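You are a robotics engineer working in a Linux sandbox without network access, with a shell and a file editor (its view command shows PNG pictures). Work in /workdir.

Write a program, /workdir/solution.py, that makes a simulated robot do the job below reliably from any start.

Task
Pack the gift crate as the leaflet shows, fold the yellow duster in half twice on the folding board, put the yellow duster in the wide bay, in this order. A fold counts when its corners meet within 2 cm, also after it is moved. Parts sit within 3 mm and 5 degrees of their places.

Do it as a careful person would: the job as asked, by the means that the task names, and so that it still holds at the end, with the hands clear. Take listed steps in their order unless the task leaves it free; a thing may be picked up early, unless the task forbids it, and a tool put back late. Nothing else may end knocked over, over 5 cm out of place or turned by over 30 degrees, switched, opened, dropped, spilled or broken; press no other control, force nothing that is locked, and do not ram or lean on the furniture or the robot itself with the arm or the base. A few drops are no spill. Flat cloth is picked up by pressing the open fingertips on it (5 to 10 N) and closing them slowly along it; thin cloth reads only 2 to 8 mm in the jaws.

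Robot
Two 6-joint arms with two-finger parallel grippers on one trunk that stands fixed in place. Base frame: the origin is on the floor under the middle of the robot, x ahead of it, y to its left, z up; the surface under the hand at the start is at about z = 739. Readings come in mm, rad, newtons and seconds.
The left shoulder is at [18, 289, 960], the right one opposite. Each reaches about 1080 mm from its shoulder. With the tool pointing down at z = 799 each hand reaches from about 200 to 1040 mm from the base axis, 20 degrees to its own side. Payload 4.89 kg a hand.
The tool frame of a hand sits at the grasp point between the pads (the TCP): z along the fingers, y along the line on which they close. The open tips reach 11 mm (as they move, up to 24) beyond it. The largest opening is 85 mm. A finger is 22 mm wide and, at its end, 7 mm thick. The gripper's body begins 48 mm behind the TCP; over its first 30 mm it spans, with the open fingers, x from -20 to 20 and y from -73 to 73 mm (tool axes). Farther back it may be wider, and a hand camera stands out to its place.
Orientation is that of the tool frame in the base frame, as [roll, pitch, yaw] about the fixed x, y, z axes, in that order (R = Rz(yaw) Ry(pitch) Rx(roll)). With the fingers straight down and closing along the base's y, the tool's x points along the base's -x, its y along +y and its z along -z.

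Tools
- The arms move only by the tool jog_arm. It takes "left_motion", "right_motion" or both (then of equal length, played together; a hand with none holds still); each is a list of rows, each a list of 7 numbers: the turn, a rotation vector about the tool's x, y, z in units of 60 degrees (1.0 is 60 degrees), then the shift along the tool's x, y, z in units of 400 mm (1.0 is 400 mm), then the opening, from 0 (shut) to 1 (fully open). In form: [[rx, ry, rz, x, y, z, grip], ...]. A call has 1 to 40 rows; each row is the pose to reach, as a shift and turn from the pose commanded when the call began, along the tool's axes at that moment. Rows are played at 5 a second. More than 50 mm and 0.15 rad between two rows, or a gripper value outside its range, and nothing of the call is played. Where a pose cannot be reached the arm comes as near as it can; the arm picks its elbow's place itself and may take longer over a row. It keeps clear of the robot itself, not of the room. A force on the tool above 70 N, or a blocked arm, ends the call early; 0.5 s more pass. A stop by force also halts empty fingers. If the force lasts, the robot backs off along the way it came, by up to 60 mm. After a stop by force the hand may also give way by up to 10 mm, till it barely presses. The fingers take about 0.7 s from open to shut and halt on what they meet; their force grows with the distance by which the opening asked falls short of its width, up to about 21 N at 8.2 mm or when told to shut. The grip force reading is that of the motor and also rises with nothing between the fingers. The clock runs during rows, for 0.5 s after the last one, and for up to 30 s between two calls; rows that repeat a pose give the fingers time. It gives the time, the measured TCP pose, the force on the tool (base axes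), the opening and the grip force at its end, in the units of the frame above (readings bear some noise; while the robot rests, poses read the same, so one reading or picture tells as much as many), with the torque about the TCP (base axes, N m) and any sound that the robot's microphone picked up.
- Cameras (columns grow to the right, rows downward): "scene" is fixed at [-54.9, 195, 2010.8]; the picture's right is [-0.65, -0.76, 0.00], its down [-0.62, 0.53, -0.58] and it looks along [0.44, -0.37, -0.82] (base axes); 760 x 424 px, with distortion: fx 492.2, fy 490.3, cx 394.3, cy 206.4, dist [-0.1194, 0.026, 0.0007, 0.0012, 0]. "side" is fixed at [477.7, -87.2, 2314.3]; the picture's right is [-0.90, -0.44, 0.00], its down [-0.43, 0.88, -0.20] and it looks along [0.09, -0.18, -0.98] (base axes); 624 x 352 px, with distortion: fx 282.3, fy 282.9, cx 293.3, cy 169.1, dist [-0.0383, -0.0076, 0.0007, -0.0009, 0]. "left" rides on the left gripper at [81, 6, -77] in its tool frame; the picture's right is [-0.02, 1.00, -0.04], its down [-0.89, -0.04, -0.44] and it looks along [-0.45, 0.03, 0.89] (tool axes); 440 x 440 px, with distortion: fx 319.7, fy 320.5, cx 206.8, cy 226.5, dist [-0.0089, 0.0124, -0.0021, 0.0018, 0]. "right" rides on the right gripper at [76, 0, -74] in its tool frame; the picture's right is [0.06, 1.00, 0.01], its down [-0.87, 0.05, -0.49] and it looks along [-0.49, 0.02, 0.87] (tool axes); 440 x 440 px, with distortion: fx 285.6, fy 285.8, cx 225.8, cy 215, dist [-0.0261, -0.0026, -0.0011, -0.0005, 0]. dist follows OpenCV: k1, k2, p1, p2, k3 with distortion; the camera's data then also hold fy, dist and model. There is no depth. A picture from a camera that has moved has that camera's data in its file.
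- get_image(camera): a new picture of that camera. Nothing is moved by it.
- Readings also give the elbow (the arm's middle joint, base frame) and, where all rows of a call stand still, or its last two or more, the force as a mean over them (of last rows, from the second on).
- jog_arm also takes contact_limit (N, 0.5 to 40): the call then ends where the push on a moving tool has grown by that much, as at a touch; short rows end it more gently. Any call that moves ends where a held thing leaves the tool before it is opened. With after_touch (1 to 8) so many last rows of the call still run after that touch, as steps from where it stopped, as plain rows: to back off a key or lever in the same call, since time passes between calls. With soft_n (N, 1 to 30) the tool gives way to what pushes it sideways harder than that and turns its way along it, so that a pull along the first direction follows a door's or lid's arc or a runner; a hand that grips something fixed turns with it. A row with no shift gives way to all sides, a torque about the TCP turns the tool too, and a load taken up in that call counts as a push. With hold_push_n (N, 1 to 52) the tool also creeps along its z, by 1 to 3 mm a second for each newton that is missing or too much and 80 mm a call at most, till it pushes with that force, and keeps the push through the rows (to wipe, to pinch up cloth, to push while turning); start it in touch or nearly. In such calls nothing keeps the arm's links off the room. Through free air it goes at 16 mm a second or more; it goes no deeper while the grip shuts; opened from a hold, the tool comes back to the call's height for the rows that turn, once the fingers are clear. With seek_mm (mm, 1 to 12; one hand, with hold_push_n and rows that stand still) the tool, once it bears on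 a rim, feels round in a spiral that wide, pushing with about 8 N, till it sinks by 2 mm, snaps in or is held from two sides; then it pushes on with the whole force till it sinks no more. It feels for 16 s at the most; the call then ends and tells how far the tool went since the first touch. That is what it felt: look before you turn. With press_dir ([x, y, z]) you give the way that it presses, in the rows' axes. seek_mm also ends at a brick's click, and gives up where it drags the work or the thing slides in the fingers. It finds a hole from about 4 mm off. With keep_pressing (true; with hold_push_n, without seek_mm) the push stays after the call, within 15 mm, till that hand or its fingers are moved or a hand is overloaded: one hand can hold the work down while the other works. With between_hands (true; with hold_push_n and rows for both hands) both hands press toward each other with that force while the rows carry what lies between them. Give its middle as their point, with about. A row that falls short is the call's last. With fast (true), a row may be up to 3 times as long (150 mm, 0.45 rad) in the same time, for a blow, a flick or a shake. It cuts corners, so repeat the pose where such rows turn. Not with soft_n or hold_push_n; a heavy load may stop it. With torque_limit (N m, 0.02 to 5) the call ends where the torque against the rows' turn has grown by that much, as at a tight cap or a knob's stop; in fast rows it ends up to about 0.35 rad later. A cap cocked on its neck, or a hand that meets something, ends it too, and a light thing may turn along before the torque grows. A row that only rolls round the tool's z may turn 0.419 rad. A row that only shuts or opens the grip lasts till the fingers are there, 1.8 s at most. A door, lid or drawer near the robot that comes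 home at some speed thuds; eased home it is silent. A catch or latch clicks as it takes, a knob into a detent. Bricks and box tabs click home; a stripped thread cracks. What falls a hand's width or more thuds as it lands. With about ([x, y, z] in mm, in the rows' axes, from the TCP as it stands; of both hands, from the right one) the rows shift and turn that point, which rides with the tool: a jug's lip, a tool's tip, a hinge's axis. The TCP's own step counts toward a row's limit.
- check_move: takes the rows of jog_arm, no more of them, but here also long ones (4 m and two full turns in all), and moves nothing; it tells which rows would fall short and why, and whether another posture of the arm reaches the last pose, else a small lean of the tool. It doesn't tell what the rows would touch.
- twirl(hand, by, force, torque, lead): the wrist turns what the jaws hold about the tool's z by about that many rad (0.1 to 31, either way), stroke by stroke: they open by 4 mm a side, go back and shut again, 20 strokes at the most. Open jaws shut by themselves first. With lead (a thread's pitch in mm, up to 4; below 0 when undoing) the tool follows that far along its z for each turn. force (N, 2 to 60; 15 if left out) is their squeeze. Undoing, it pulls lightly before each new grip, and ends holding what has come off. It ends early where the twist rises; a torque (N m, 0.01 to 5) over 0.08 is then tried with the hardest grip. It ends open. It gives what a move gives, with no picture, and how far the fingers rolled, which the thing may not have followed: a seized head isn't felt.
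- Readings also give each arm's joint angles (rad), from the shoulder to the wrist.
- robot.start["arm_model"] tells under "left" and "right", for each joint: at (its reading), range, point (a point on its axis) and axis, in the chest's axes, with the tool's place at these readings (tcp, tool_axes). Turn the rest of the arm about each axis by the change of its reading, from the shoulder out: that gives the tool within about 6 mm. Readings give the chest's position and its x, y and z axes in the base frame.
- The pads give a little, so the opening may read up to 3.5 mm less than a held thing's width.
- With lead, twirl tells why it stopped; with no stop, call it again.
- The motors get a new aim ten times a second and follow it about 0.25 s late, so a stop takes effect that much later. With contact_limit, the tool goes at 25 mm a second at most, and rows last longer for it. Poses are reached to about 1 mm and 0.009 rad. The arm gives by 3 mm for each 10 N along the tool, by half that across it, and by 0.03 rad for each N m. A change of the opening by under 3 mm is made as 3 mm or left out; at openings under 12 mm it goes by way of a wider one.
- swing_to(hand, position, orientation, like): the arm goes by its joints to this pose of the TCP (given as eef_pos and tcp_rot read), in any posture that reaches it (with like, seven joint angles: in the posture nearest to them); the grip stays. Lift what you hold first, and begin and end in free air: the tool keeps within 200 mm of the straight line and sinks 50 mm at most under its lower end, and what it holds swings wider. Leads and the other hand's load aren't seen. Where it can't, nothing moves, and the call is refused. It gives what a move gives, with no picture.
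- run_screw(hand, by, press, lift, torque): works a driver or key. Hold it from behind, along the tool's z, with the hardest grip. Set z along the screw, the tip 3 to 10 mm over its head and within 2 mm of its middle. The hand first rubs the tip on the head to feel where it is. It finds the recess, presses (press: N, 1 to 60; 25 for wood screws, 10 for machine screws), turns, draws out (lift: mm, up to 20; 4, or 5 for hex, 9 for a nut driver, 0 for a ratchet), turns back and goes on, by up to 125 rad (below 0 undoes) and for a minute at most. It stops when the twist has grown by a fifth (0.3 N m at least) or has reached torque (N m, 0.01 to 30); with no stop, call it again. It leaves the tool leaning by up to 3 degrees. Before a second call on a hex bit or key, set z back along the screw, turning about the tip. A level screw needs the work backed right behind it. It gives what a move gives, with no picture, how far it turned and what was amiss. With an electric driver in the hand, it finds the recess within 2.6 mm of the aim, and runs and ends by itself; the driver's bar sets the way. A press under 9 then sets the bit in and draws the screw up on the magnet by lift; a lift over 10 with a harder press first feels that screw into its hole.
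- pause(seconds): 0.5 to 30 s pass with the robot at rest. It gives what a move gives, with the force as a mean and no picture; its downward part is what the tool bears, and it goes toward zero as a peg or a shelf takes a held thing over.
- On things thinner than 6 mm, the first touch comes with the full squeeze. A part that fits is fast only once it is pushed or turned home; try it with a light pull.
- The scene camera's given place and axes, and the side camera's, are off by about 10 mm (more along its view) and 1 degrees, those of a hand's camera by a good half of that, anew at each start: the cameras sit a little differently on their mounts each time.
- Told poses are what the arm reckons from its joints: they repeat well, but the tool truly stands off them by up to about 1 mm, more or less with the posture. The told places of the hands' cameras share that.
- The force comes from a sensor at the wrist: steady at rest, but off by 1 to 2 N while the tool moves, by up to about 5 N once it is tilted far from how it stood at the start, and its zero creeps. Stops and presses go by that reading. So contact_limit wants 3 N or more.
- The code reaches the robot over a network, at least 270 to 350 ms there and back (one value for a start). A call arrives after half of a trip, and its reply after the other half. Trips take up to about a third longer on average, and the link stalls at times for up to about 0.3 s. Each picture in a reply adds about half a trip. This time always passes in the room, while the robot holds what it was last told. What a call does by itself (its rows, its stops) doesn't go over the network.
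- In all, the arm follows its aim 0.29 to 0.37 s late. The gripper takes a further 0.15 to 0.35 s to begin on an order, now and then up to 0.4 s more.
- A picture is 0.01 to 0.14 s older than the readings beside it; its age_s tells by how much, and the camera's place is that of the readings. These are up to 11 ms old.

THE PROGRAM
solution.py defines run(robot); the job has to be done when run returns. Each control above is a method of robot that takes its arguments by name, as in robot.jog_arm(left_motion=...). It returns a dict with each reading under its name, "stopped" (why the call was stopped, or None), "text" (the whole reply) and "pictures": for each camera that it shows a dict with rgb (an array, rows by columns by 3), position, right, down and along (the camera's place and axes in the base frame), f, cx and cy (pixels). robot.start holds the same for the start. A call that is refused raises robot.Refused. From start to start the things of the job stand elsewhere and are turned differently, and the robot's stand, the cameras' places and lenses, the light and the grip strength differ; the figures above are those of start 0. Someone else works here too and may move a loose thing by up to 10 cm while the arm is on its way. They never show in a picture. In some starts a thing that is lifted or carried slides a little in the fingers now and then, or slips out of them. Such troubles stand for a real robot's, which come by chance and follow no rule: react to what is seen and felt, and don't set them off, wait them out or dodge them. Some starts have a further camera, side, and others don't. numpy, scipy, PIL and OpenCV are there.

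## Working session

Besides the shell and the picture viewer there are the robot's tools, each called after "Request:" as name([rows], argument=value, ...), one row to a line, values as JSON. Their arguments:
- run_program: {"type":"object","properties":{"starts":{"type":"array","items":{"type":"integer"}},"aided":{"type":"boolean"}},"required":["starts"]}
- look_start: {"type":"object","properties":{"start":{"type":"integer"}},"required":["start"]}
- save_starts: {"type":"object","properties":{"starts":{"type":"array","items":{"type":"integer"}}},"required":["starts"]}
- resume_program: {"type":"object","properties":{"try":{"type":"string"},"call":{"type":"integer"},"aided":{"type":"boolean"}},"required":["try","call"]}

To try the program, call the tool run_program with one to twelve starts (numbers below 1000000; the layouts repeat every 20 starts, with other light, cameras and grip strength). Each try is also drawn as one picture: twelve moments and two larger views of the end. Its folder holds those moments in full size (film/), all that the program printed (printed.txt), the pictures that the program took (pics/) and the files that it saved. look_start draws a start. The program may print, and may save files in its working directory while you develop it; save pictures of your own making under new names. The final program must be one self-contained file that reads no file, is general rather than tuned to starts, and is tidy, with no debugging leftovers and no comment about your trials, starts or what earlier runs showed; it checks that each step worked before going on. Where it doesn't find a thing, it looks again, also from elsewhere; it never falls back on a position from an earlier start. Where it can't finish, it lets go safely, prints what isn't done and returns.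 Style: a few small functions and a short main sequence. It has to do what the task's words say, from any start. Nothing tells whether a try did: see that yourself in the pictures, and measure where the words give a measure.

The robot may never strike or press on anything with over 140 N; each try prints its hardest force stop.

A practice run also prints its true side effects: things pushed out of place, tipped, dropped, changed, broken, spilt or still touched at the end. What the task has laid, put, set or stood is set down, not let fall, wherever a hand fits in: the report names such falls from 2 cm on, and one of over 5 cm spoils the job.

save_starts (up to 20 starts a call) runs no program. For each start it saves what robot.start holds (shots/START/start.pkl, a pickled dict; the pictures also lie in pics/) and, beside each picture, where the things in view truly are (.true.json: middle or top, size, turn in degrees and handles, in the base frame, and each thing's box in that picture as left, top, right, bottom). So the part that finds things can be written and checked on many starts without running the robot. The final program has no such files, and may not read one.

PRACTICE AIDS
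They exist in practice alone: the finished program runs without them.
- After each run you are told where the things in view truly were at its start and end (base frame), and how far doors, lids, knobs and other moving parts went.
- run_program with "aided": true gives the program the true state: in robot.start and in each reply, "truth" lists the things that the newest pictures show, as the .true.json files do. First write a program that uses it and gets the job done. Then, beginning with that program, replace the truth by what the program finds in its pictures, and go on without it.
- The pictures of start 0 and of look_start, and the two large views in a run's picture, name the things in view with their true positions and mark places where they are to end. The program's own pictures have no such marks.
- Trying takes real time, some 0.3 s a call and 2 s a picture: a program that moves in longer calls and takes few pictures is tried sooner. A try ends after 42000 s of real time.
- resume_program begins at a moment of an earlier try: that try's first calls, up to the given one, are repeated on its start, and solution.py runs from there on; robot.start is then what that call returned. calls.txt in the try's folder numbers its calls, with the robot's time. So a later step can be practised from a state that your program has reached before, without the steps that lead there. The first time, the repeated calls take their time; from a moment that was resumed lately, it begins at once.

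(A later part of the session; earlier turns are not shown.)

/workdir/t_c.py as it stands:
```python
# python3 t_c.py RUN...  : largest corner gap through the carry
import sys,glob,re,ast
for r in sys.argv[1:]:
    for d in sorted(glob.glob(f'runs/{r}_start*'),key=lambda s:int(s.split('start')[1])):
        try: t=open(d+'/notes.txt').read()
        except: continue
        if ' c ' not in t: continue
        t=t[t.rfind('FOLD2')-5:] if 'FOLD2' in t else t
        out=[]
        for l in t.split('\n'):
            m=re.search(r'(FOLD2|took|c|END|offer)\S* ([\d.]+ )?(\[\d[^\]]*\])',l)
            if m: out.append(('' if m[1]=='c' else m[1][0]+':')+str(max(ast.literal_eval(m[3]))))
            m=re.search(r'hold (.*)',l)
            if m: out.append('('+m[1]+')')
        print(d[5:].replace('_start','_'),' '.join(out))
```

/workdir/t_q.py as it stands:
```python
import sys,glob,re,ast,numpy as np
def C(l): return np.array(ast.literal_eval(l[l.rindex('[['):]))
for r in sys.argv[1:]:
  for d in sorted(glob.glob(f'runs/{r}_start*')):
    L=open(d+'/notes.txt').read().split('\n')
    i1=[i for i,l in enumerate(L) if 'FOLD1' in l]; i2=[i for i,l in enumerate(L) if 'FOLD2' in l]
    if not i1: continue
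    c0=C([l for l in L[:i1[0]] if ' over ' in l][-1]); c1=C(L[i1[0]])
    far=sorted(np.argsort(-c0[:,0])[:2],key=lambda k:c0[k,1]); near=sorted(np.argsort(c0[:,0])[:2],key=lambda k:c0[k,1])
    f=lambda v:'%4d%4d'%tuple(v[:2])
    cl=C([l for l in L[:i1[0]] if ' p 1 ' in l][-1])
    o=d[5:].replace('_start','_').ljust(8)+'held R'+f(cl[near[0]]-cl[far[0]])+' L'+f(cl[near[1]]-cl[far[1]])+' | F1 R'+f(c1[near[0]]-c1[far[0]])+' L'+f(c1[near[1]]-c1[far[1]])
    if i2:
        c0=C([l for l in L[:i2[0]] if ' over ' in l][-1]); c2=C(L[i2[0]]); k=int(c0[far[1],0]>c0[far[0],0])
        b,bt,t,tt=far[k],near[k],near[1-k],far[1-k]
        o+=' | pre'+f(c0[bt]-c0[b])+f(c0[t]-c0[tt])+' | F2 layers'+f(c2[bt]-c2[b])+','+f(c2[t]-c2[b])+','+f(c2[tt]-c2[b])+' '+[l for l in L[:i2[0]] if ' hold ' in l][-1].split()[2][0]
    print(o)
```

Request:
run_program(starts=[149,162,171,172,173,174,175,176,177,178,179,188], aided=true)

```text
start 149: the program ran to its end; ended at 1313 s after 674 calls; force stops 0; side effects: duster on the floor; picture: runs/081_start149/film.png
truly, at the start (base frame, mm): long pale divider middle [815.0, 8.0, 759.0], turned -76.0 degrees; short dark divider middle [750.0, -8.0, 759.0], turned -76.0 degrees; long pale divider middle [848.0, 17.0, 759.0], turned -76.0 degrees; short dark divider middle [782.0, 0.0, 759.0], turned -76.0 degrees; name board middle [718.0, -20.0, 759.0], turned -74.0 degrees; feed bottle middle [556.0, 21.0, 779.0], turned -100.0 degrees; twine spool middle [654.0, 51.0, 766.0], turned -46.0 degrees; oil bottle middle [523.0, -22.0, 779.0], turned 119.0 degrees; seedling pot middle [662.0, -104.0, 766.0], turned 113.0 degrees; wax jar middle [618.0, -32.0, 765.0], turned 8.0 degrees; seedling pot middle [596.0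, -119.0, 766.0], turned -68.0 degrees; yellow duster middle [552.0, 456.0, 755.0], its own corners [[612.0, 560.0, 754.0], [643.0, 504.0, 740.0], [478.0, 364.0, 740.0], [450.0, 503.0, 740.0]], 38% lying open; folding board top [560.0, 471.0, 740.0], turned -76.0 degrees; wide bay top [567.0, 201.0, 741.0], turned -73.0 degrees; gift crate middle [622.0, 218.0, 758.0], turned -73.0 degrees
truly, at the end (base frame, mm): long pale divider middle [708.0, 243.0, 760.0], turned -73.0 degrees; short dark divider middle [696.0, 269.0, 760.0], turned 17.0 degrees; long pale divider middle [653.0, 227.0, 760.0], turned -73.0 degrees; short dark divider middle [713.0, 216.0, 760.0], turned 17.0 degrees; name board middle [488.0, 176.0, 760.0], turned -73.0 degrees; feed bottle middle [720.0, 305.0, 784.0], turned -67.0 degrees; twine spool middle [735.0, 252.0, 772.0], turned -28.0 degrees; oil bottle middle [752.0, 200.0, 784.0], turned 137.0 degrees; seedling pot middle [664.0, 289.0, 772.0], turned -163.0 degrees; wax jar middle [681.0, 235.0, 771.0], turned -4.0 degrees; seedling pot middle [697.0, 182.0, 772.0], turned -73.0 degrees; yellow duster middle [403.0, 429.0, 19.0], its own corners [[441.0, 537.0, 0.0], [397.0, 421.0, -5.0], [433.0, 358.0, -5.0], [489.0, 486.0, -5.0]], 28% lying open; folding board top [560.0, 471.0, 740.0], turned -76.0 degrees; wide bay top [568.0, 201.0, 741.0], turned -73.0 degrees; gift crate middle [623.0, 218.0, 758.0], turned -73.0 degrees

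start 162: the program ran to its end; ended at 1451 s after 769 calls; force stops 0; side effects: none; picture: runs/081_start162/film.png
truly, at the start (base frame, mm): long pale divider middle [713.0, 52.0, 764.0], turned -77.0 degrees; short dark divider middle [648.0, 41.0, 764.0], turned -76.0 degrees; long pale divider middle [746.0, 60.0, 764.0], turned -77.0 degrees; short dark divider middle [683.0, 36.0, 764.0], turned -77.0 degrees; name board middle [614.0, 38.0, 764.0], turned -74.0 degrees; feed bottle middle [501.0, 56.0, 783.0], turned -84.0 degrees; twine spool middle [497.0, -128.0, 771.0], turned -44.0 degrees; oil bottle middle [430.0, 38.0, 783.0], turned 61.0 degrees; seedling pot middle [576.0, -70.0, 771.0], turned -84.0 degrees; wax jar middle [527.0, -1.0, 770.0], turned 102.0 degrees; seedling pot middle [448.0, -63.0, 771.0], turned -60.0 degrees; yellow duster middle [439.0, 507.0, 761.0], its own corners [[501.0, 590.0, 759.0], [524.0, 527.0, 752.0], [342.0, 417.0, 746.0], [409.0, 580.0, 754.0]], 34% lying open; folding board top [462.0, 516.0, 745.0], turned -77.0 degrees; wide bay top [468.0, 241.0, 746.0], turned -83.0 degrees; gift crate middle [524.0, 248.0, 763.0], turned -83.0 degrees; leaflet middle [842.0, 306.0, 881.0], turned -84.0 degrees
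truly, at the end (base frame, mm): long pale divider middle [610.0, 260.0, 765.0], turned -84.0 degrees; short dark divider middle [609.0, 233.0, 765.0], turned 7.0 degrees; long pale divider middle [555.0, 254.0, 765.0], turned -83.0 degrees; short dark divider middle [602.0, 286.0, 765.0], turned 6.0 degrees; name board middle [386.0, 235.0, 765.0], turned -84.0 degrees; feed bottle middle [631.0, 318.0, 788.0], turned -47.0 degrees; twine spool middle [637.0, 264.0, 777.0], turned -6.0 degrees; oil bottle middle [644.0, 210.0, 788.0], turned 85.0 degrees; seedling pot middle [588.0, 204.0, 776.0], turned 6.0 degrees; wax jar middle [581.0, 257.0, 776.0], turned 140.0 degrees; seedling pot middle [576.0, 311.0, 776.0], turned 7.0 degrees; yellow duster middle [470.0, 235.0, 750.0], its own corners [[400.0, 289.0, 747.0], [396.0, 284.0, 748.0], [395.0, 281.0, 749.0], [408.0, 278.0, 746.0]], 26% lying open; folding board top [462.0, 516.0, 745.0], turned -77.0 degrees; wide bay top [468.0, 244.0, 746.0], turned -84.0 degrees; gift crate middle [524.0, 251.0, 763.0], turned -84.0 degrees; leaflet middle [842.0, 306.0, 881.0], turned -84.0 degrees

start 171: the program ran to its end; ended at 2634 s after 1336 calls; force stops 0; side effects: none; picture: runs/081_start171/film.png
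truly, at the start (base frame, mm): long pale divider middle [623.0, -393.0, 758.0], turned -103.0 degrees; short dark divider middle [551.0, -377.0, 758.0], turned -103.0 degrees; long pale divider middle [656.0, -410.0, 758.0], turned -104.0 degrees; short dark divider middle [587.0, -385.0, 758.0], turned -103.0 degrees; name board middle [517.0, -362.0, 758.0], turned -105.0 degrees; feed bottle middle [698.0, -518.0, 779.0], turned 9.0 degrees; twine spool middle [360.0, -349.0, 766.0], turned 166.0 degrees; oil bottle middle [394.0, -251.0, 779.0], turned 143.0 degrees; seedling pot middle [433.0, -351.0, 765.0], turned 108.0 degrees; wax jar middle [401.0, -440.0, 765.0], turned -82.0 degrees; seedling pot middle [332.0, -428.0, 765.0], turned -168.0 degrees; yellow duster middle [580.0, 133.0, 753.0], its own corners [[695.0, 159.0, 745.0], [670.0, 87.0, 749.0], [461.0, 105.0, 737.0], [586.0, 211.0, 742.0]], 35% lying open; folding board top [599.0, 135.0, 737.0], turned -103.0 degrees; wide bay top [480.0, -111.0, 738.0], turned -106.0 degrees; gift crate middle [540.0, -128.0, 757.0], turned -106.0 degrees; leaflet middle [865.0, -236.0, 862.0], turned -107.0 degrees
truly, at the end (base frame, mm): long pale divider middle [633.0, -154.0, 759.0], turned -106.0 degrees; short dark divider middle [621.0, -182.0, 759.0], turned -16.0 degrees; long pale divider middle [574.0, -138.0, 759.0], turned -106.0 degrees; short dark divider middle [637.0, -125.0, 759.0], turned -16.0 degrees; name board middle [395.0, -85.0, 759.0], turned -106.0 degrees; feed bottle middle [679.0, -107.0, 785.0], turned 52.0 degrees; twine spool middle [664.0, -163.0, 772.0], turned 178.0 degrees; oil bottle middle [646.0, -221.0, 785.0], turned 137.0 degrees; seedling pot middle [587.0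, -204.0, 771.0], turned 74.0 degrees; wax jar middle [603.0, -146.0, 771.0], turned -11.0 degrees; seedling pot middle [619.0, -88.0, 771.0], turned 164.0 degrees; yellow duster middle [571.0, 166.0, 739.0], its own corners [[727.0, 264.0, 737.0], [670.0, 22.0, 737.0], [408.0, 71.0, 737.0], [469.0, 311.0, 737.0]], 92% lying open; folding board top [599.0, 135.0, 737.0], turned -103.0 degrees; wide bay top [481.0, -111.0, 738.0], turned -106.0 degrees; wooden pot middle [656.0, -713.0, 1201.0], turned -101.0 degrees; gift crate middle [541.0, -128.0, 757.0], turned -106.0 degrees

start 172: the program ran to its end; ended at 1675 s after 858 calls; force stops 0; side effects: none; picture: runs/081_start172/film.png
truly, at the start (base frame, mm): long pale divider middle [787.0, -36.0, 762.0], turned -83.0 degrees; short dark divider middle [718.0, -39.0, 762.0], turned -82.0 degrees; long pale divider middle [821.0, -23.0, 762.0], turned -82.0 degrees; short dark divider middle [752.0, -34.0, 762.0], turned -82.0 degrees; name board middle [686.0, -58.0, 762.0], turned -80.0 degrees; feed bottle middle [648.0, -156.0, 781.0], turned -92.0 degrees; twine spool middle [552.0, -135.0, 769.0], turned 79.0 degrees; oil bottle middle [441.0, 40.0, 781.0], turned -143.0 degrees; seedling pot middle [507.0, -2.0, 769.0], turned -78.0 degrees; wax jar middle [622.0, 30.0, 768.0], turned 40.0 degrees; seedling pot middle [629.0, -66.0, 769.0], turned 106.0 degrees; yellow duster middle [552.0, 407.0, 759.0], its own corners [[613.0, 500.0, 759.0], [635.0, 434.0, 754.0], [448.0, 333.0, 742.0], [558.0, 476.0, 753.0]], 29% lying open; folding board top [577.0, 456.0, 742.0], turned -82.0 degrees; wide bay top [535.0, 164.0, 742.0], turned -90.0 degrees; gift crate middle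 [595.0, 164.0, 761.0], turned -90.0 degrees; wooden pot middle [935.0, -315.0, 1207.0], turned -80.0 degrees
truly, at the end (base frame, mm): long pale divider middle [625.0, 162.0, 763.0], turned -91.0 degrees; short dark divider middle [680.0, 190.0, 763.0], turned -1.0 degrees; long pale divider middle [684.0, 162.0, 763.0], turned -91.0 degrees; short dark divider middle [679.0, 133.0, 763.0], turned -1.0 degrees; name board middle [449.0, 164.0, 763.0], turned -90.0 degrees; feed bottle middle [714.0, 218.0, 787.0], turned -56.0 degrees; twine spool middle [713.0, 161.0, 775.0], turned 100.0 degrees; oil bottle middle [713.0, 106.0, 787.0], turned -122.0 degrees; seedling pot middle [654.0, 219.0, 775.0], turned -91.0 degrees; wax jar middle [654.0, 161.0, 774.0], turned 16.0 degrees; seedling pot middle [653.0, 105.0, 775.0], turned 179.0 degrees; yellow duster middle [530.0, 170.0, 745.0], its own corners [[465.0, 223.0, 743.0], [461.0, 223.0, 744.0], [458.0, 225.0, 749.0], [460.0, 222.0, 749.0]], 26% lying open; folding board top [577.0, 456.0, 742.0], turned -82.0 degrees; wide bay top [534.0, 163.0, 742.0], turned -91.0 degrees; gift crate middle [593.0, 163.0, 761.0], turned -91.0 degrees; leaflet middle [950.0, 228.0, 863.0], turned -75.0 degrees

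start 173: the program ran to its end; ended at 1226 s after 628 calls; force stops 0; side effects: none; picture: runs/081_start173/film.png
truly, at the start (base frame, mm): long pale divider middle [829.0, 63.0, 772.0], turned -77.0 degrees; short dark divider middle [761.0, 48.0, 772.0], turned -77.0 degrees; long pale divider middle [727.0, 40.0, 772.0], turned 103.0 degrees; short dark divider middle [795.0, 55.0, 772.0], turned -77.0 degrees; name board middle [863.0, 71.0, 772.0], turned 103.0 degrees; feed bottle middle [584.0, -3.0, 792.0], turned 75.0 degrees; twine spool middle [658.0, -40.0, 780.0], turned 153.0 degrees; oil bottle middle [597.0, -100.0, 792.0], turned 27.0 degrees; seedling pot middle [533.0, -33.0, 779.0], turned -76.0 degrees; wax jar middle [559.0, 80.0, 779.0], turned -110.0 degrees; seedling pot middle [660.0, 96.0, 779.0], turned 20.0 degrees; yellow duster middle [571.0, 527.0, 769.0], its own corners [[622.0, 634.0, 770.0], [665.0, 566.0, 757.0], [501.0, 420.0, 753.0], [473.0, 575.0, 753.0]], 37% lying open; folding board top [583.0, 531.0, 752.0], turned -77.0 degrees; wide bay top [562.0, 227.0, 753.0], turned -79.0 degrees; gift crate middle [621.0, 238.0, 771.0], turned -79.0 degrees
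truly, at the end (base frame, mm): long pale divider middle [655.0, 244.0, 773.0], turned -79.0 degrees; short dark divider middle [714.0, 228.0, 773.0], turned 12.0 degrees; long pale divider middle [713.0, 256.0, 773.0], turned 101.0 degrees; short dark divider middle [704.0, 283.0, 773.0], turned 11.0 degrees; name board middle [480.0, 210.0, 773.0], turned 101.0 degrees; feed bottle middle [730.0, 319.0, 798.0], turned 104.0 degrees; twine spool middle [742.0, 262.0, 786.0], turned -171.0 degrees; oil bottle middle [752.0, 206.0, 798.0], turned 56.0 degrees; seedling pot middle [673.0, 307.0, 785.0], turned 11.0 degrees; wax jar middle [684.0, 251.0, 785.0], turned -141.0 degrees; seedling pot middle [694.0, 195.0, 785.0], turned 11.0 degrees; yellow duster middle [572.0, 229.0, 755.0], its own corners [[509.0, 285.0, 754.0], [506.0, 282.0, 754.0], [504.0, 285.0, 755.0], [503.0, 283.0, 756.0]], 27% lying open; folding board top [583.0, 531.0, 752.0], turned -77.0 degrees; wide bay top [564.0, 227.0, 753.0], turned -79.0 degrees; gift crate middle [623.0, 238.0, 771.0], turned -79.0 degrees; leaflet middle [977.0, 222.0, 887.0], turned -72.0 degrees

start 174: the program ran to its end; ended at 1453 s after 758 calls; force stops 0; side effects: none; picture: runs/081_start174/film.png
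truly, at the start (base frame, mm): long pale divider middle [785.0, -79.0, 776.0], turned -86.0 degrees; short dark divider middle [713.0, -75.0, 776.0], turned -84.0 degrees; long pale divider middle [751.0, -88.0, 776.0], turned 97.0 degrees; short dark divider middle [820.0, -64.0, 776.0], turned 96.0 degrees; name board middle [677.0, -78.0, 776.0], turned -84.0 degrees; feed bottle middle [514.0, -118.0, 796.0], turned -104.0 degrees; twine spool middle [600.0, -24.0, 783.0], turned -82.0 degrees; oil bottle middle [497.0, -200.0, 796.0], turned 105.0 degrees; seedling pot middle [617.0, -189.0, 783.0], turned -56.0 degrees; wax jar middle [510.0, -30.0, 782.0], turned -107.0 degrees; seedling pot middle [606.0, -104.0, 783.0], turned -79.0 degrees; yellow duster middle [613.0, 396.0, 772.0], its own corners [[679.0, 492.0, 769.0], [695.0, 417.0, 769.0], [538.0, 304.0, 755.0], [510.0, 427.0, 755.0]], 33% lying open; folding board top [595.0, 426.0, 755.0], turned -84.0 degrees; wide bay top [555.0, 130.0, 756.0], turned -90.0 degrees; gift crate middle [616.0, 131.0, 775.0], turned -90.0 degrees
truly, at the end (base frame, mm): long pale divider middle [652.0, 131.0, 777.0], turned -90.0 degrees; short dark divider middle [708.0, 161.0, 777.0], turned 0.0 degrees; long pale divider middle [713.0, 131.0, 777.0], turned -90.0 degrees; short dark divider middle [709.0, 101.0, 777.0], turned 0.0 degrees; name board middle [469.0, 131.0, 777.0], turned -90.0 degrees; feed bottle middle [743.0, 189.0, 802.0], turned -79.0 degrees; twine spool middle [744.0, 133.0, 790.0], turned -73.0 degrees; oil bottle middle [744.0, 72.0, 802.0], turned 132.0 degrees; seedling pot middle [683.0, 72.0, 789.0], turned -90.0 degrees; wax jar middle [682.0, 130.0, 789.0], turned -65.0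 degrees; seedling pot middle [682.0, 189.0, 789.0], turned 0.0 degrees; yellow duster middle [559.0, 130.0, 759.0], its own corners [[496.0, 187.0, 757.0], [495.0, 185.0, 757.0], [492.0, 189.0, 758.0], [493.0, 184.0, 759.0]], 26% lying open; folding board top [595.0, 426.0, 755.0], turned -84.0 degrees; wide bay top [557.0, 131.0, 756.0], turned -90.0 degrees; gift crate middle [619.0, 131.0, 775.0], turned -90.0 degrees; leaflet middle [955.0, 153.0, 876.0], turned -88.0 degrees

start 175: the program ran to its end; ended at 1385 s after 711 calls; force stops 0; side effects: none; picture: runs/081_start175/film.png
truly, at the start (base frame, mm): long pale divider middle [698.0, -300.0, 770.0], turned 85.0 degrees; short dark divider middle [768.0, -306.0, 770.0], turned 85.0 degrees; long pale divider middle [627.0, -286.0, 770.0], turned -95.0 degrees; short dark divider middle [733.0, -294.0, 770.0], turned 85.0 degrees; name board middle [663.0, -297.0, 770.0], turned 85.0 degrees; feed bottle middle [703.0, -430.0, 790.0], turned 36.0 degrees; twine spool middle [447.0, -239.0, 778.0], turned 125.0 degrees; oil bottle middle [426.0, -344.0, 790.0], turned -72.0 degrees; seedling pot middle [564.0, -397.0, 777.0], turned -113.0 degrees; wax jar middle [535.0, -313.0, 777.0], turned -73.0 degrees; seedling pot middle [553.0, -202.0, 777.0], turned 85.0 degrees; yellow duster middle [627.0, 192.0, 766.0], its own corners [[680.0, 298.0, 766.0], [702.0, 229.0, 767.0], [557.0, 103.0, 750.0], [537.0, 246.0, 751.0]], 34% lying open; folding board top [637.0, 217.0, 750.0], turned -95.0 degrees; wide bay top [534.0, -64.0, 751.0], turned -92.0 degrees; gift crate middle [594.0, -67.0, 769.0], turned -92.0 degrees
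truly, at the end (base frame, mm): long pale divider middle [688.0, -68.0, 771.0], turned 88.0 degrees; short dark divider middle [682.0, -97.0, 771.0], turned -2.0 degrees; long pale divider middle [628.0, -65.0, 771.0], turned -92.0 degrees; short dark divider middle [684.0, -39.0, 771.0], turned -2.0 degrees; name board middle [449.0, -58.0, 771.0], turned -92.0 degrees; feed bottle middle [719.0, -11.0, 796.0], turned 27.0 degrees; twine spool middle [718.0, -69.0, 784.0], turned 130.0 degrees; oil bottle middle [716.0, -127.0, 796.0], turned -52.0 degrees; seedling pot middle [656.0, -125.0, 783.0], turned -92.0 degrees; wax jar middle [657.0, -66.0, 783.0], turned -10.0 degrees; seedling pot middle [661.0, -9.0, 783.0], turned 88.0 degrees; yellow duster middle [540.0, -62.0, 753.0], its own corners [[483.0, 0.0, 751.0], [479.0, -4.0, 752.0], [477.0, 2.0, 753.0], [478.0, -1.0, 754.0]], 26% lying open; folding board top [637.0, 217.0, 750.0], turned -95.0 degrees; wide bay top [536.0, -62.0, 751.0], turned -92.0 degrees; gift crate middle [596.0, -65.0, 769.0], turned -92.0 degrees; leaflet middle [981.0, -130.0, 884.0], turned -95.0 degrees

start 176: the program ran to its end; ended at 1964 s after 1027 calls; force stops 0; side effects: none; picture: runs/081_start176/film.png
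truly, at the start (base frame, mm): long pale divider middle [654.0, -365.0, 756.0], turned -97.0 degrees; short dark divider middle [584.0, -356.0, 756.0], turned -97.0 degrees; long pale divider middle [689.0, -369.0, 756.0], turned -97.0 degrees; short dark divider middle [551.0, -342.0, 756.0], turned 82.0 degrees; name board middle [619.0, -360.0, 756.0], turned 83.0 degrees; feed bottle middle [376.0, -310.0, 776.0], turned -155.0 degrees; twine spool middle [460.0, -279.0, 764.0], turned -144.0 degrees; oil bottle middle [750.0, -434.0, 776.0], turned -111.0 degrees; seedling pot middle [488.0, -374.0, 763.0], turned 30.0 degrees; wax jar middle [379.0, -426.0, 763.0], turned -175.0 degrees; seedling pot middle [408.0, -368.0, 763.0], turned 59.0 degrees; yellow duster middle [565.0, 167.0, 753.0], its own corners [[657.0, 207.0, 741.0], [653.0, 131.0, 748.0], [440.0, 138.0, 736.0], [592.0, 226.0, 747.0]], 31% lying open; folding board top [582.0, 159.0, 736.0], turned -97.0 degrees; wide bay top [459.0, -123.0, 737.0], turned -101.0 degrees; gift crate middle [518.0, -134.0, 755.0], turned -101.0 degrees; leaflet middle [881.0, -173.0, 859.0], turned -103.0 degrees
truly, at the end (base frame, mm): long pale divider middle [607.0, -152.0, 757.0], turned -101.0 degrees; short dark divider middle [608.0, -123.0, 757.0], turned -11.0 degrees; long pale divider middle [548.0, -140.0, 757.0], turned -101.0 degrees; short dark divider middle [598.0, -179.0, 757.0], turned -11.0 degrees; name board middle [373.0, -108.0, 757.0], turned 80.0 degrees; feed bottle middle [646.0, -101.0, 782.0], turned -129.0 degrees; twine spool middle [636.0, -157.0, 770.0], turned -148.0 degrees; oil bottle middle [625.0, -213.0, 782.0], turned -99.0 degrees; seedling pot middle [566.0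, -202.0, 769.0], turned -10.0 degrees; wax jar middle [577.0, -147.0, 769.0], turned -88.0 degrees; seedling pot middle [588.0, -90.0, 769.0], turned -11.0 degrees; yellow duster middle [466.0, -127.0, 740.0], its own corners [[428.0, -53.0, 737.0], [426.0, -53.0, 738.0], [420.0, -50.0, 744.0], [421.0, -55.0, 750.0]], 25% lying open; folding board top [582.0, 159.0, 736.0], turned -97.0 degrees; wide bay top [458.0, -124.0, 737.0], turned -100.0 degrees; gift crate middle [517.0, -135.0, 755.0], turned -100.0 degrees; leaflet middle [881.0, -173.0, 859.0], turned -103.0 degrees

start 177: the program ran to its end; ended at 1254 s after 648 calls; force stops 0; side effects: none; picture: runs/081_start177/film.png
truly, at the start (base frame, mm): long pale divider middle [770.0, -334.0, 769.0], turned -93.0 degrees; short dark divider middle [702.0, -331.0, 769.0], turned -93.0 degrees; long pale divider middle [803.0, -336.0, 769.0], turned -93.0 degrees; short dark divider middle [736.0, -337.0, 769.0], turned -91.0 degrees; name board middle [668.0, -329.0, 769.0], turned -93.0 degrees; feed bottle middle [500.0, -344.0, 788.0], turned 110.0 degrees; twine spool middle [571.0, -255.0, 776.0], turned -96.0 degrees; oil bottle middle [473.0, -215.0, 788.0], turned -116.0 degrees; seedling pot middle [623.0, -433.0, 776.0], turned -78.0 degrees; wax jar middle [466.0, -416.0, 775.0], turned -11.0 degrees; seedling pot middle [592.0, -375.0, 776.0], turned -85.0 degrees; yellow duster middle [652.0, 225.0, 766.0], its own corners [[739.0, 287.0, 762.0], [727.0, 205.0, 754.0], [546.0, 185.0, 751.0], [615.0, 319.0, 751.0]], 35% lying open; folding board top [660.0, 182.0, 750.0], turned -93.0 degrees; wide bay top [564.0, -109.0, 751.0], turned -102.0 degrees; gift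 crate middle [620.0, -121.0, 768.0], turned -102.0 degrees; wooden pot middle [859.0, -645.0, 1212.0], turned -91.0 degrees
truly, at the end (base frame, mm): long pale divider middle [705.0, -140.0, 770.0], turned -102.0 degrees; short dark divider middle [707.0, -113.0, 770.0], turned -12.0 degrees; long pale divider middle [649.0, -128.0, 770.0], turned -102.0 degrees; short dark divider middle [695.0, -166.0, 770.0], turned -12.0 degrees; name board middle [482.0, -91.0, 770.0], turned 77.0 degrees; feed bottle middle [745.0, -93.0, 794.0], turned 132.0 degrees; twine spool middle [733.0, -146.0, 782.0], turned -91.0 degrees; oil bottle middle [721.0, -201.0, 794.0], turned -126.0 degrees; seedling pot middle [666.0, -188.0, 782.0], turned -102.0 degrees; wax jar middle [677.0, -135.0, 781.0], turned 55.0 degrees; seedling pot middle [689.0, -81.0, 782.0], turned -102.0 degrees; yellow duster middle [570.0, -106.0, 753.0], its own corners [[529.0, -35.0, 751.0], [523.0, -35.0, 752.0], [518.0, -31.0, 753.0], [516.0, -34.0, 754.0]], 26% lying open; folding board top [660.0, 182.0, 750.0], turned -93.0 degrees; wide bay top [563.0, -109.0, 751.0], turned -102.0 degrees; gift crate middle [619.0, -121.0, 768.0], turned -102.0 degrees; leaflet middle [965.0, -209.0, 871.0], turned -83.0 degrees

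start 178: the program ran to its end; ended at 1376 s after 729 calls; force stops 0; side effects: none; picture: runs/081_start178/film.png
truly, at the start (base frame, mm): long pale divider middle [797.0, -71.0, 771.0], turned -78.0 degrees; short dark divider middle [722.0, -72.0, 771.0], turned -78.0 degrees; long pale divider middle [831.0, -49.0, 771.0], turned -78.0 degrees; short dark divider middle [758.0, -64.0, 771.0], turned -78.0 degrees; name board middle [685.0, -80.0, 771.0], turned -78.0 degrees; feed bottle middle [533.0, -170.0, 793.0], turned -108.0 degrees; twine spool middle [468.0, -50.0, 779.0], turned -133.0 degrees; oil bottle middle [562.0, -32.0, 793.0], turned 16.0 degrees; seedling pot middle [758.0, -198.0, 779.0], turned -172.0 degrees; wax jar middle [633.0, -210.0, 778.0], turned -98.0 degrees; seedling pot middle [607.0, -124.0, 779.0], turned 73.0 degrees; yellow duster middle [536.0, 347.0, 765.0], its own corners [[554.0, 463.0, 771.0], [609.0, 414.0, 754.0], [471.0, 249.0, 750.0], [509.0, 396.0, 769.0]], 32% lying open; folding board top [550.0, 412.0, 750.0], turned -78.0 degrees; wide bay top [556.0, 109.0, 751.0], turned -68.0 degrees; gift crate middle [615.0, 134.0, 770.0], turned -68.0 degrees; leaflet middle [942.0, 204.0, 878.0], turned -68.0 degrees
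truly, at the end (base frame, mm): long pale divider middle [647.0, 146.0, 772.0], turned -67.0 degrees; short dark divider middle [713.0, 141.0, 772.0], turned 23.0 degrees; long pale divider middle [706.0, 170.0, 772.0], turned -67.0 degrees; short dark divider middle [690.0, 197.0, 772.0], turned 23.0 degrees; name board middle [472.0, 75.0, 772.0], turned -67.0 degrees; feed bottle middle [712.0, 239.0, 799.0], turned -68.0 degrees; twine spool middle [735.0, 182.0, 786.0], turned -92.0 degrees; oil bottle middle [758.0, 126.0, 799.0], turned 41.0 degrees; seedling pot middle [700.0, 103.0, 785.0], turned -68.0 degrees; wax jar middle [677.0, 158.0, 785.0], turned -102.0 degrees; seedling pot middle [652.0, 215.0, 785.0], turned 113.0 degrees; yellow duster middle [564.0, 112.0, 754.0], its own corners [[484.0, 148.0, 753.0], [487.0, 146.0, 762.0], [485.0, 149.0, 751.0], [487.0, 149.0, 752.0]], 27% lying open; folding board top [550.0, 412.0, 750.0], turned -78.0 degrees; wide bay top [556.0, 109.0, 751.0], turned -68.0 degrees; gift crate middle [615.0, 133.0, 770.0], turned -68.0 degrees; leaflet middle [942.0, 204.0, 878.0], turned -68.0 degrees

start 179: the program ran to its end; ended at 1339 s after 704 calls; force stops 0; side effects: none; picture: runs/081_start179/film.png
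truly, at the start (base frame, mm): long pale divider middle [810.0, -266.0, 755.0], turned -92.0 degrees; short dark divider middle [740.0, -271.0, 755.0], turned -91.0 degrees; long pale divider middle [844.0, -254.0, 755.0], turned -91.0 degrees; short dark divider middle [775.0, -271.0, 755.0], turned -91.0 degrees; name board middle [705.0, -270.0, 755.0], turned -91.0 degrees; feed bottle middle [519.0, -257.0, 775.0], turned 136.0 degrees; twine spool middle [609.0, -166.0, 763.0], turned -139.0 degrees; oil bottle middle [626.0, -239.0, 775.0], turned -83.0 degrees; seedling pot middle [738.0, -385.0, 762.0], turned -152.0 degrees; wax jar middle [662.0, -353.0, 762.0], turned -65.0 degrees; seedling pot middle [573.0, -313.0, 762.0], turned 152.0 degrees; yellow duster middle [656.0, 215.0, 751.0], its own corners [[744.0, 301.0, 750.0], [744.0, 229.0, 745.0], [563.0, 155.0, 736.0], [555.0, 273.0, 736.0]], 35% lying open; folding board top [679.0, 240.0, 736.0], turned -91.0 degrees; wide bay top [589.0, -32.0, 736.0], turned -99.0 degrees; gift crate middle [648.0, -41.0, 754.0], turned -99.0 degrees; wooden pot middle [910.0, -578.0, 1198.0], turned -89.0 degrees
truly, at the end (base frame, mm): long pale divider middle [736.0, -54.0, 756.0], turned -99.0 degrees; short dark divider middle [728.0, -82.0, 756.0], turned -9.0 degrees; long pale divider middle [678.0, -46.0, 756.0], turned -99.0 degrees; short dark divider middle [735.0, -26.0, 756.0], turned -9.0 degrees; name board middle [503.0, -19.0, 756.0], turned -99.0 degrees; feed bottle middle [773.0, -3.0, 781.0], turned 158.0 degrees; twine spool middle [766.0, -59.0, 769.0], turned -177.0 degrees; oil bottle middle [756.0, -115.0, 781.0], turned -75.0 degrees; seedling pot middle [698.0, -106.0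, 768.0], turned -9.0 degrees; wax jar middle [707.0, -50.0, 768.0], turned -45.0 degrees; seedling pot middle [715.0, 5.0, 768.0], turned 172.0 degrees; yellow duster middle [593.0, -32.0, 740.0], its own corners [[549.0, 40.0, 737.0], [546.0, 38.0, 738.0], [547.0, 42.0, 738.0], [547.0, 38.0, 739.0]], 26% lying open; folding board top [679.0, 240.0, 736.0], turned -91.0 degrees; wide bay top [588.0, -32.0, 736.0], turned -99.0 degrees; gift crate middle [647.0, -41.0, 754.0], turned -99.0 degrees; leaflet middle [1007.0, -42.0, 858.0], turned -92.0 degrees

start 188: the program ran to its end; ended at 1368 s after 700 calls; force stops 0; side effects: none; picture: runs/081_start188/film.png
truly, at the start (base frame, mm): long pale divider middle [783.0, 16.0, 769.0], turned -76.0 degrees; short dark divider middle [711.0, -3.0, 769.0], turned -76.0 degrees; long pale divider middle [820.0, 25.0, 769.0], turned -76.0 degrees; short dark divider middle [747.0, 6.0, 769.0], turned -76.0 degrees; name board middle [674.0, -12.0, 769.0], turned -76.0 degrees; feed bottle middle [479.0, 30.0, 790.0], turned -63.0 degrees; twine spool middle [576.0, -156.0, 777.0], turned -134.0 degrees; oil bottle middle [480.0, -63.0, 790.0], turned 17.0 degrees; seedling pot middle [633.0, -113.0, 777.0], turned -63.0 degrees; wax jar middle [512.0, -151.0, 776.0], turned -174.0 degrees; seedling pot middle [601.0, -30.0, 777.0], turned -157.0 degrees; yellow duster middle [514.0, 462.0, 762.0], its own corners [[547.0, 541.0, 748.0], [606.0, 484.0, 751.0], [427.0, 394.0, 748.0], [480.0, 523.0, 751.0]], 34% lying open; folding board top [520.0, 475.0, 747.0], turned -76.0 degrees; wide bay top [526.0, 195.0, 748.0], turned -82.0 degrees; gift crate middle [589.0, 204.0, 768.0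], turned -82.0 degrees
truly, at the end (base frame, mm): long pale divider middle [684.0, 219.0, 770.0], turned -82.0 degrees; short dark divider middle [684.0, 187.0, 770.0], turned 9.0 degrees; long pale divider middle [621.0, 209.0, 770.0], turned -82.0 degrees; short dark divider middle [676.0, 247.0, 770.0], turned 8.0 degrees; name board middle [433.0, 182.0, 770.0], turned -82.0 degrees; feed bottle middle [706.0, 283.0, 797.0], turned -39.0 degrees; twine spool middle [714.0, 224.0, 783.0], turned -95.0 degrees; oil bottle middle [724.0, 162.0, 797.0], turned 38.0 degrees; seedling pot middle [661.0, 153.0, 783.0], turned -82.0 degrees; wax jar middle [653.0, 213.0, 782.0], turned -120.0 degrees; seedling pot middle [643.0, 274.0, 783.0], turned -82.0 degrees; yellow duster middle [526.0, 196.0, 752.0], its own corners [[452.0, 241.0, 751.0], [455.0, 242.0, 752.0], [443.0, 232.0, 752.0], [456.0, 241.0, 750.0]], 27% lying open; folding board top [520.0, 475.0, 747.0], turned -76.0 degrees; wide bay top [524.0, 195.0, 748.0], turned -82.0 degrees; gift crate middle [587.0, 204.0, 768.0], turned -82.0 degrees; leaflet middle [928.0, 158.0, 875.0], turned -71.0 degrees
```

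```bash
cd /workdir; python3 t_c.py 081; python3 t_q.py 081; sed -n '/PACKED/,$p' runs/081_start149/notes.txt | grep -v -E '  load|left the tool|press slide' | cut -c1-190 | tail -32
```

```text
081_162 F:9 (right -72 15 0 40 88) t:7 7 9 8 8 8 9 8 10 14 16 18 12 15 E:13
081_172 F:9 (right -71 25 15 40 85) t:8 9 8 9 7 8 9 9 9 10 17 10 8 10 E:9
081_173 F:10 (right -69 25 0 48 155) t:10 9 10 9 10 10 9 9 9 8 8 10 5 6 E:6
081_174 F:7 (right -71 25 15 48 70) t:7 7 7 7 7 8 8 7 8 9 18 6 5 5 E:5
081_175 F:13 (right -74 25 15 48 30) t:13 13 14 14 14 14 14 13 14 14 14 8 6 6 E:6
081_176 F:13 (right -73 0 0 48 39) t:13 12 12 9 12 11 11 11 11 8 23 34 14 14 E:14
081_177 F:9 (right -73 25 0 48 25) t:8 8 8 8 8 8 8 8 8 9 10 22 11 12 E:13
081_178 F:12 (right -73 25 15 40 73) t:12 10 10 10 10 9 10 10 9 7 25 11 11 10 E:11
081_179 F:8 (right -68 25 0 56 -19) t:7 6 6 6 5 6 6 6 5 5 7 7 4 4 E:4
081_188 F:11 (right -72 25 15 40 87) t:13 12 13 13 13 12 12 12 12 15 19 15 15 15 E:15
081_149 held R -11  -6 L -23   9 | F1 R  18  -2 L  -9  -2 | pre   0  16   1  -9 | F2 layers   0  17, -12  13, -12  22 l
081_162 held R -15 -10 L -11   0 | F1 R   2  -6 L   5  -7 | pre   5   2   5   3 | F2 layers   7   3,  -2   6,  -1   6 l
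081_172 held R  -8   4 L  -4  -4 | F1 R   2   2 L   4  -1 | pre  -6   5  -1   3 | F2 layers  -5   4,   3  -1,  -3   0 l
081_173 held R -15   6 L  -7   2 | F1 R   7   4 L   1   2 | pre  -7   7  -4  -2 | F2 layers  -7   7,  -4   4,  -7   8 l
081_174 held R  -8   0 L  -6   4 | F1 R  -1   1 L   4   3 | pre  -4  -1  -6   3 | F2 layers  -4   0,   3  -2,  -1  -2 l
081_175 held R  -4   8 L -11   0 | F1 R   4   3 L   4  -3 | pre  -7   3  -3   1 | F2 layers  -6   3,   8  -1,   1   1 r
081_176 held R  -9   1 L -11   1 | F1 R   1   3 L   2   2 | pre  -3   3  -4  -2 | F2 layers  -3   2,   4   3,  -4   4 r
081_177 held R  -6   2 L  -7   2 | F1 R  -1   2 L   1   1 | pre  -5   1  -8   2 | F2 layers  -6   2,   3   1,  -6   1 r
081_178 held R -16  -1 L -13   5 | F1 R  -2  -1 L  -1   4 | pre  -1  -2  -6  -1 | F2 layers  -3  -2,   3  -3,  -5  -1 r
081_179 held R  -3   4 L  -5  -3 | F1 R   3   1 L   5  -3 | pre  -3   3   0   5 | F2 layers  -2   3,   3   1,  -4  -3 l
081_188 held R -21  -4 L -21   2 | F1 R  -1  -6 L -11   2 | pre   1   1  -3 -12 | F2 layers   3   1,   1  -5,  -2   6 l
1099 fold2 left 80
1120   see 0.5 [136. 271.] 1.053 50 [123 266 131 249]
1120 turn [253, 253, 9, 18, 254, 251] [[183, 54, 13], [-15, 212, 2], [-10, 220, 0], [170, 42, 7]]
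1139   see 0.5 [271. 135.] 1.045 -12 [259 125 267 130]
1139 turn [256, 259, 9, 18, 259, 256] [[115, 110, 13], [-137, 156, 9], [-138, 165, 6], [111, 94, 7]]
1160   see 0.5 [270. 135.] 1.041 0 [256 126 266 130]
1160 turn [255, 258, 10, 18, 258, 254] [[140, 144, 13], [-116, 140, 9], [-118, 150, 6], [139, 127, 6]]
1177   see 0.49 [273. 136.] 1.041 1 [258 125 268 131]
1177 turn [255, 257, 10, 17, 258, 254] [[109, 147, 12], [-147, 136, 9], [-149, 146, 6], [108, 131, 6]]
1197   see 0.49 [269. 136.] 1.058 1 [248 122 265 131]
1197 over [19.] [253, 254, 11, 17, 254, 253] [[33, 146, 12], [-220, 140, 1], [-221, 149, -6], [33, 130, 6]]
1202 hold left 90 55 15 56 -1
1212 took 2.4 [250, 254, 9, 17, 254, 250] [[33, 146, 12], [-217, 140, 12], [-221, 148, 10], [33, 130, 6]]
1217 p 0.2 [2.0] [207, 225, 16, 17, 222, 210] [[30, 146, 12], [-170, 140, 66], [-185, 145, 68], [31, 129, 6]]
1220 p 0.53 [2.0] [168, 183, 14, 17, 178, 172] [[31, 146, 12], [-91, 141, 128], [-103, 148, 129], [31, 129, 6]]
1222 p 0.6 [2.0] [148, 163, 14, 17, 157, 152] [[31, 146, 12], [-70, 141, 120], [-80, 150, 124], [31, 129, 6]]
1224 p 0.8 [2.0] [86, 103, 13, 17, 97, 91] [[31, 146, 12], [-24, 142, 78], [-31, 151, 86], [31, 129, 6]]
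1226 p 0.95 [2.0] [45, 56, 7, 17, 47, 52] [[31, 146, 12], [6, 144, 50], [6, 151, 52], [31, 129, 6]]
1228 p 1 [2.0] [16, 30, 8, 17, 17, 25] [[32, 146, 13], [19, 143, 23], [20, 151, 24], [32, 129, 6]]
1228 AIM [([11.9, 93.5], [9.9, 93.5])]
1230 p 1 [2.0] [19, 32, 8, 17, 19, 28] [[32, 146, 13], [17, 143, 25], [18, 151, 26], [32, 129, 6]]
1234 p 1.09 [16.0] [12, 25, 8, 17, 13, 18] [[32, 146, 13], [20, 142, 11], [20, 151, 12], [32, 129, 6]]
1236 p 1.05 [16.0] [12, 25, 8, 17, 13, 18] [[32, 146, 13], [20, 142, 11], [20, 151, 12], [32, 129, 6]]
1241   see 0.26 [132. 144.] 1.086 1 [127 133 125 130]
1249 pat [12, 25, 8, 17, 13, 18] [[32, 146, 13], [20, 142, 11], [20, 151, 12], [32, 129, 6]]
1253   see 0.26 [133. 143.] 1.087 1 [127 133 125 130]
1253 FOLD2 [12, 25, 8, 17, 13, 18] [[32, 146, 13], [20, 142, 11], [20, 151, 12], [32, 129, 6]]
1275   see 0.25 [137. 140.] 1.096 -1 [128 131 122 132]
1286 hold right -76 25 0 40 84
1297 took 13.6 [15, 27, 9, 17, 17, 19] [[-97, -15, 13], [-112, -17, 10], [-112, -8, 12], [-98, -31, 6]]
1297 PUT BACK
1313 CRASH [('run', 2288), ('put_away', 2136), ('take_packet', 2117), ('see_duster', 2258), ('see_duster', 1655), ('__init__', 1590)] Failed('the duster is not to be seen on the folding boar
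```

```bash
cd /workdir && sed -n '/PACKED/,$p' runs/081_start171/notes.txt | grep -E 'FLAT|over|hold|took|PUT|ROLL|ON END|team|clash| p |CRASH|PLACES|!! right' | cut -c1-170
```

```text
659 PLACES ((-29.333333333333332), 20) ((9.333333333333332), 100) ((-10.333333333333334), 10)
1056 FLAT False -205.5 20
1074 ROLLED [243, 261, 233, 248, 352, 344] [[20, 156, 5], [47, -86, 5], [-181, -134, 8], [-226, 124, -8]]
1437 FLAT False -205.5 20
1455 ROLLED [217, 260, 231, 224, 351, 305] [[27, 150, 5], [37, -67, 5], [-186, -129, 3], [-196, 131, 0]]
1818 FLAT False -205.5 20
1837 ROLLED [248, 264, 219, 223, 354, 322] [[28, 175, 0], [38, -73, 5], [-177, -114, 4], [-194, 150, 0]]
2204 FLAT False -205.5 20
2222 ROLLED [248, 257, 215, 214, 345, 318] [[22, 142, 5], [42, -106, 5], [-170, -145, 5], [-191, 112, 0]]
2585 FLAT False -205.5 20
2604 ROLLED [230, 260, 249, 224, 361, 318] [[25, 167, 5], [45, -62, 5], [-198, -117, 4], [-199, 143, 0]]
2633 CRASH [('run', 2288), ('fold_duster', 2168), ('first_fold', 2074)] Failed("the duster's edge does not stay in the jaws")
```

```bash
cd /workdir && sed -n '/PACKED/,$p' runs/081_start171/notes.txt | grep -v -E 'left the tool|press slide' | cut -c1-150 | head -48; cat t_by.py
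```

```text
640 PACKED
647   see 0.35 [227. 149.] 1.333 6 [191 121 216  62]
659 PLACES ((-29.333333333333332), 20) ((9.333333333333332), 100) ((-10.333333333333334), 10)
689   see 0.35 [210. 164.] 1.314 -14 [197 121 215  68]
697   load 0 [ 8. 21.]
706   see 0.59 [265. 208.] 1.241 -16 [257 207 225  83]
717   load 2 [ 4. 26.]
725   see 0.72 [254. 243.] 1.163 14 [256 210 230 155]
732   load 0 [  4. -32.]
746   see 0.55 [284. 227.] 1.152 7 [255 108 216 224]
754   load 0 [ 8. 11.]
762   see 0.72 [267. 259.] 1.205 15 [266 252  99 259]
769   load 0 [12.  1.]
788   see 0.9 [270. 262.] 1.089 7 [259 236 217 258]
788 ROUND [208, 261, 243, 261, 362, 322] [[92, -105, 5], [-116, -110, 6], [-193, 121, 1], [66, 155, 5]]
796   load 0 [16. -0.]
813   see 0.95 [270. 266.] 1.042 -1 [261 244 257 262]
813 ROUND [259, 262, 246, 264, 363, 365] [[84, -113, 5], [-175, -96, 2], [-168, 150, 9], [95, 151, 5]]
820   load 0 [  8. -51.]
834   see 0.76 [261. 259.] 1.166 22 [258 212 206 188]
842   load 0 [ 7. 14.]
849   see 0.92 [269. 264.] 1.085 24 [264 229 237 255]
856   load 0 [13. -2.]
875   see 0.83 [272. 257.] 1.172 19 [258 250 185 223]
875 ROUND [256, 226, 259, 189, 359, 290] [[-100, -167, 5], [-185, 75, 0], [63, 153, 7], [64, -73, 6]]
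884   load 1 [15. -2.]
901   see 0.86 [275. 255.] 1.163 8 [255 249 207 218]
901 ROUND [253, 220, 255, 211, 360, 298] [[-137, -131, 5], [-168, 120, 5], [85, 152, 7], [64, -67, 6]]
910   load 1 [  6. -10.]
924   see 0.58 [254. 251.] 1.157 24 [256  63 256 246]
933   load 1 [  8. -11.]
941   see 0.77 [268. 264.] 1.095 17 [263 183 208 260]
948   load 0 [14.  1.]
966   see 0.94 [270. 263.] 1.053 1 [255 238 258 259]
966 ROUND [259, 259, 260, 242, 361, 360] [[-177, 143, 0], [82, 157, 5], [87, -104, 7], [-172, -99, 5]]
974   load 0 [7. 3.]
987   see 0.78 [263. 259.] 1.134 15 [261 230 156 252]
998   load 2 [ 6. 12.]
1006   see 0.86 [265. 262.] 1.082 23 [262 245 191 255]
1013   load 0 [14. -2.]
1031   see 0.88 [271. 260.] 1.053 16 [260 253 226 243]
1031 ROUND [246, 254, 227, 262, 357, 341] [[65, 152, 5], [109, -90, 5], [-107, -161, 12], [-187, 80, 0]]
1038   load 0 [17. -1.]
1056   see 0.86 [271. 258.] 1.123 12 [255 248 193 248]
1056 ROUND [253, 251, 192, 257, 358, 312] [[78, 158, 5], [64, -96, 5], [-123, -139, 12], [-174, 107, 5]]
1056 FLAT False -205.5 20
1065   load 1 [13. -1.]
1074   see 0.88 [268. 259.] 1.061 8 [247 254 230 241]
# python3 t_by.py SCALE COLS run:func:i,j ...
from dev import *
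exec(use('a_','b_','c_'))
ims=[]
for a in sys.argv[3:]:
    pat,fn,idx=a.split(':')
    for d in sorted(glob.glob('runs/'+pat)):
        L=[(p,l) for p,l in looks(globals(),d) if not fn or fn in l['by']]
        for i in idx.split(','):
            p,l=min(L,key=lambda v:abs(v[1]['t']-float(i[1:]))) if i[0]=='t' else L[int(i)]
            im=p.rgb.copy(); cv2.putText(im,f'{d.split("start")[1]} t{l["t"]:.0f} {l["arm"][0]}',(2,22),0,.8,(0,255,255),2); ims.append(im)
sc=float(sys.argv[1]); save('v/a.png',cv2.resize(tile(ims,int(sys.argv[2])),None,fx=sc,fy=sc,interpolation=cv2.INTER_AREA))
```

```bash
cd /workdir && python3 t_by.py 0.62 5 '081_start171:see_duster:t762,t788,t813,t834,t849,t875,t901,t924,t941,t966,t987,t1006,t1031,t1056,t1074'; grep ROUND runs/081_start171/notes.txt | wc -l; for r in runs/079_* runs/081_*; do echo -n "${r:5}:$(grep -c ROUND $r/notes.txt) "; done; echo; grep -B1 ROUND runs/081_start171/notes.txt | grep see | awk '{printf "%s ",$3}'
```

```text
35
079_start141:1 079_start143:1 079_start147:1 079_start149:4 079_start156:1 079_start160:4 079_start162:9 079_start164:2 079_start165:2 079_start166:1 079_start168:1 079_start170:2 081_start149:3 081_start162:3 081_start171:35 081_start172:8 081_start173:1 081_start174:1 081_start175:2 081_start176:15 081_start177:2 081_start178:7 081_start179:2 081_start188:4 
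0.9 0.95 0.83 0.86 0.94 0.88 0.86 0.94 0.96 0.82 0.86 0.95 0.84 0.84 0.96 0.95 0.85 0.85 0.94 0.91 0.89 0.94 0.95 0.86 0.91 0.9 0.87 0.88 0.94 0.95 0.85 0.84 0.94 0.84 0.88 
```

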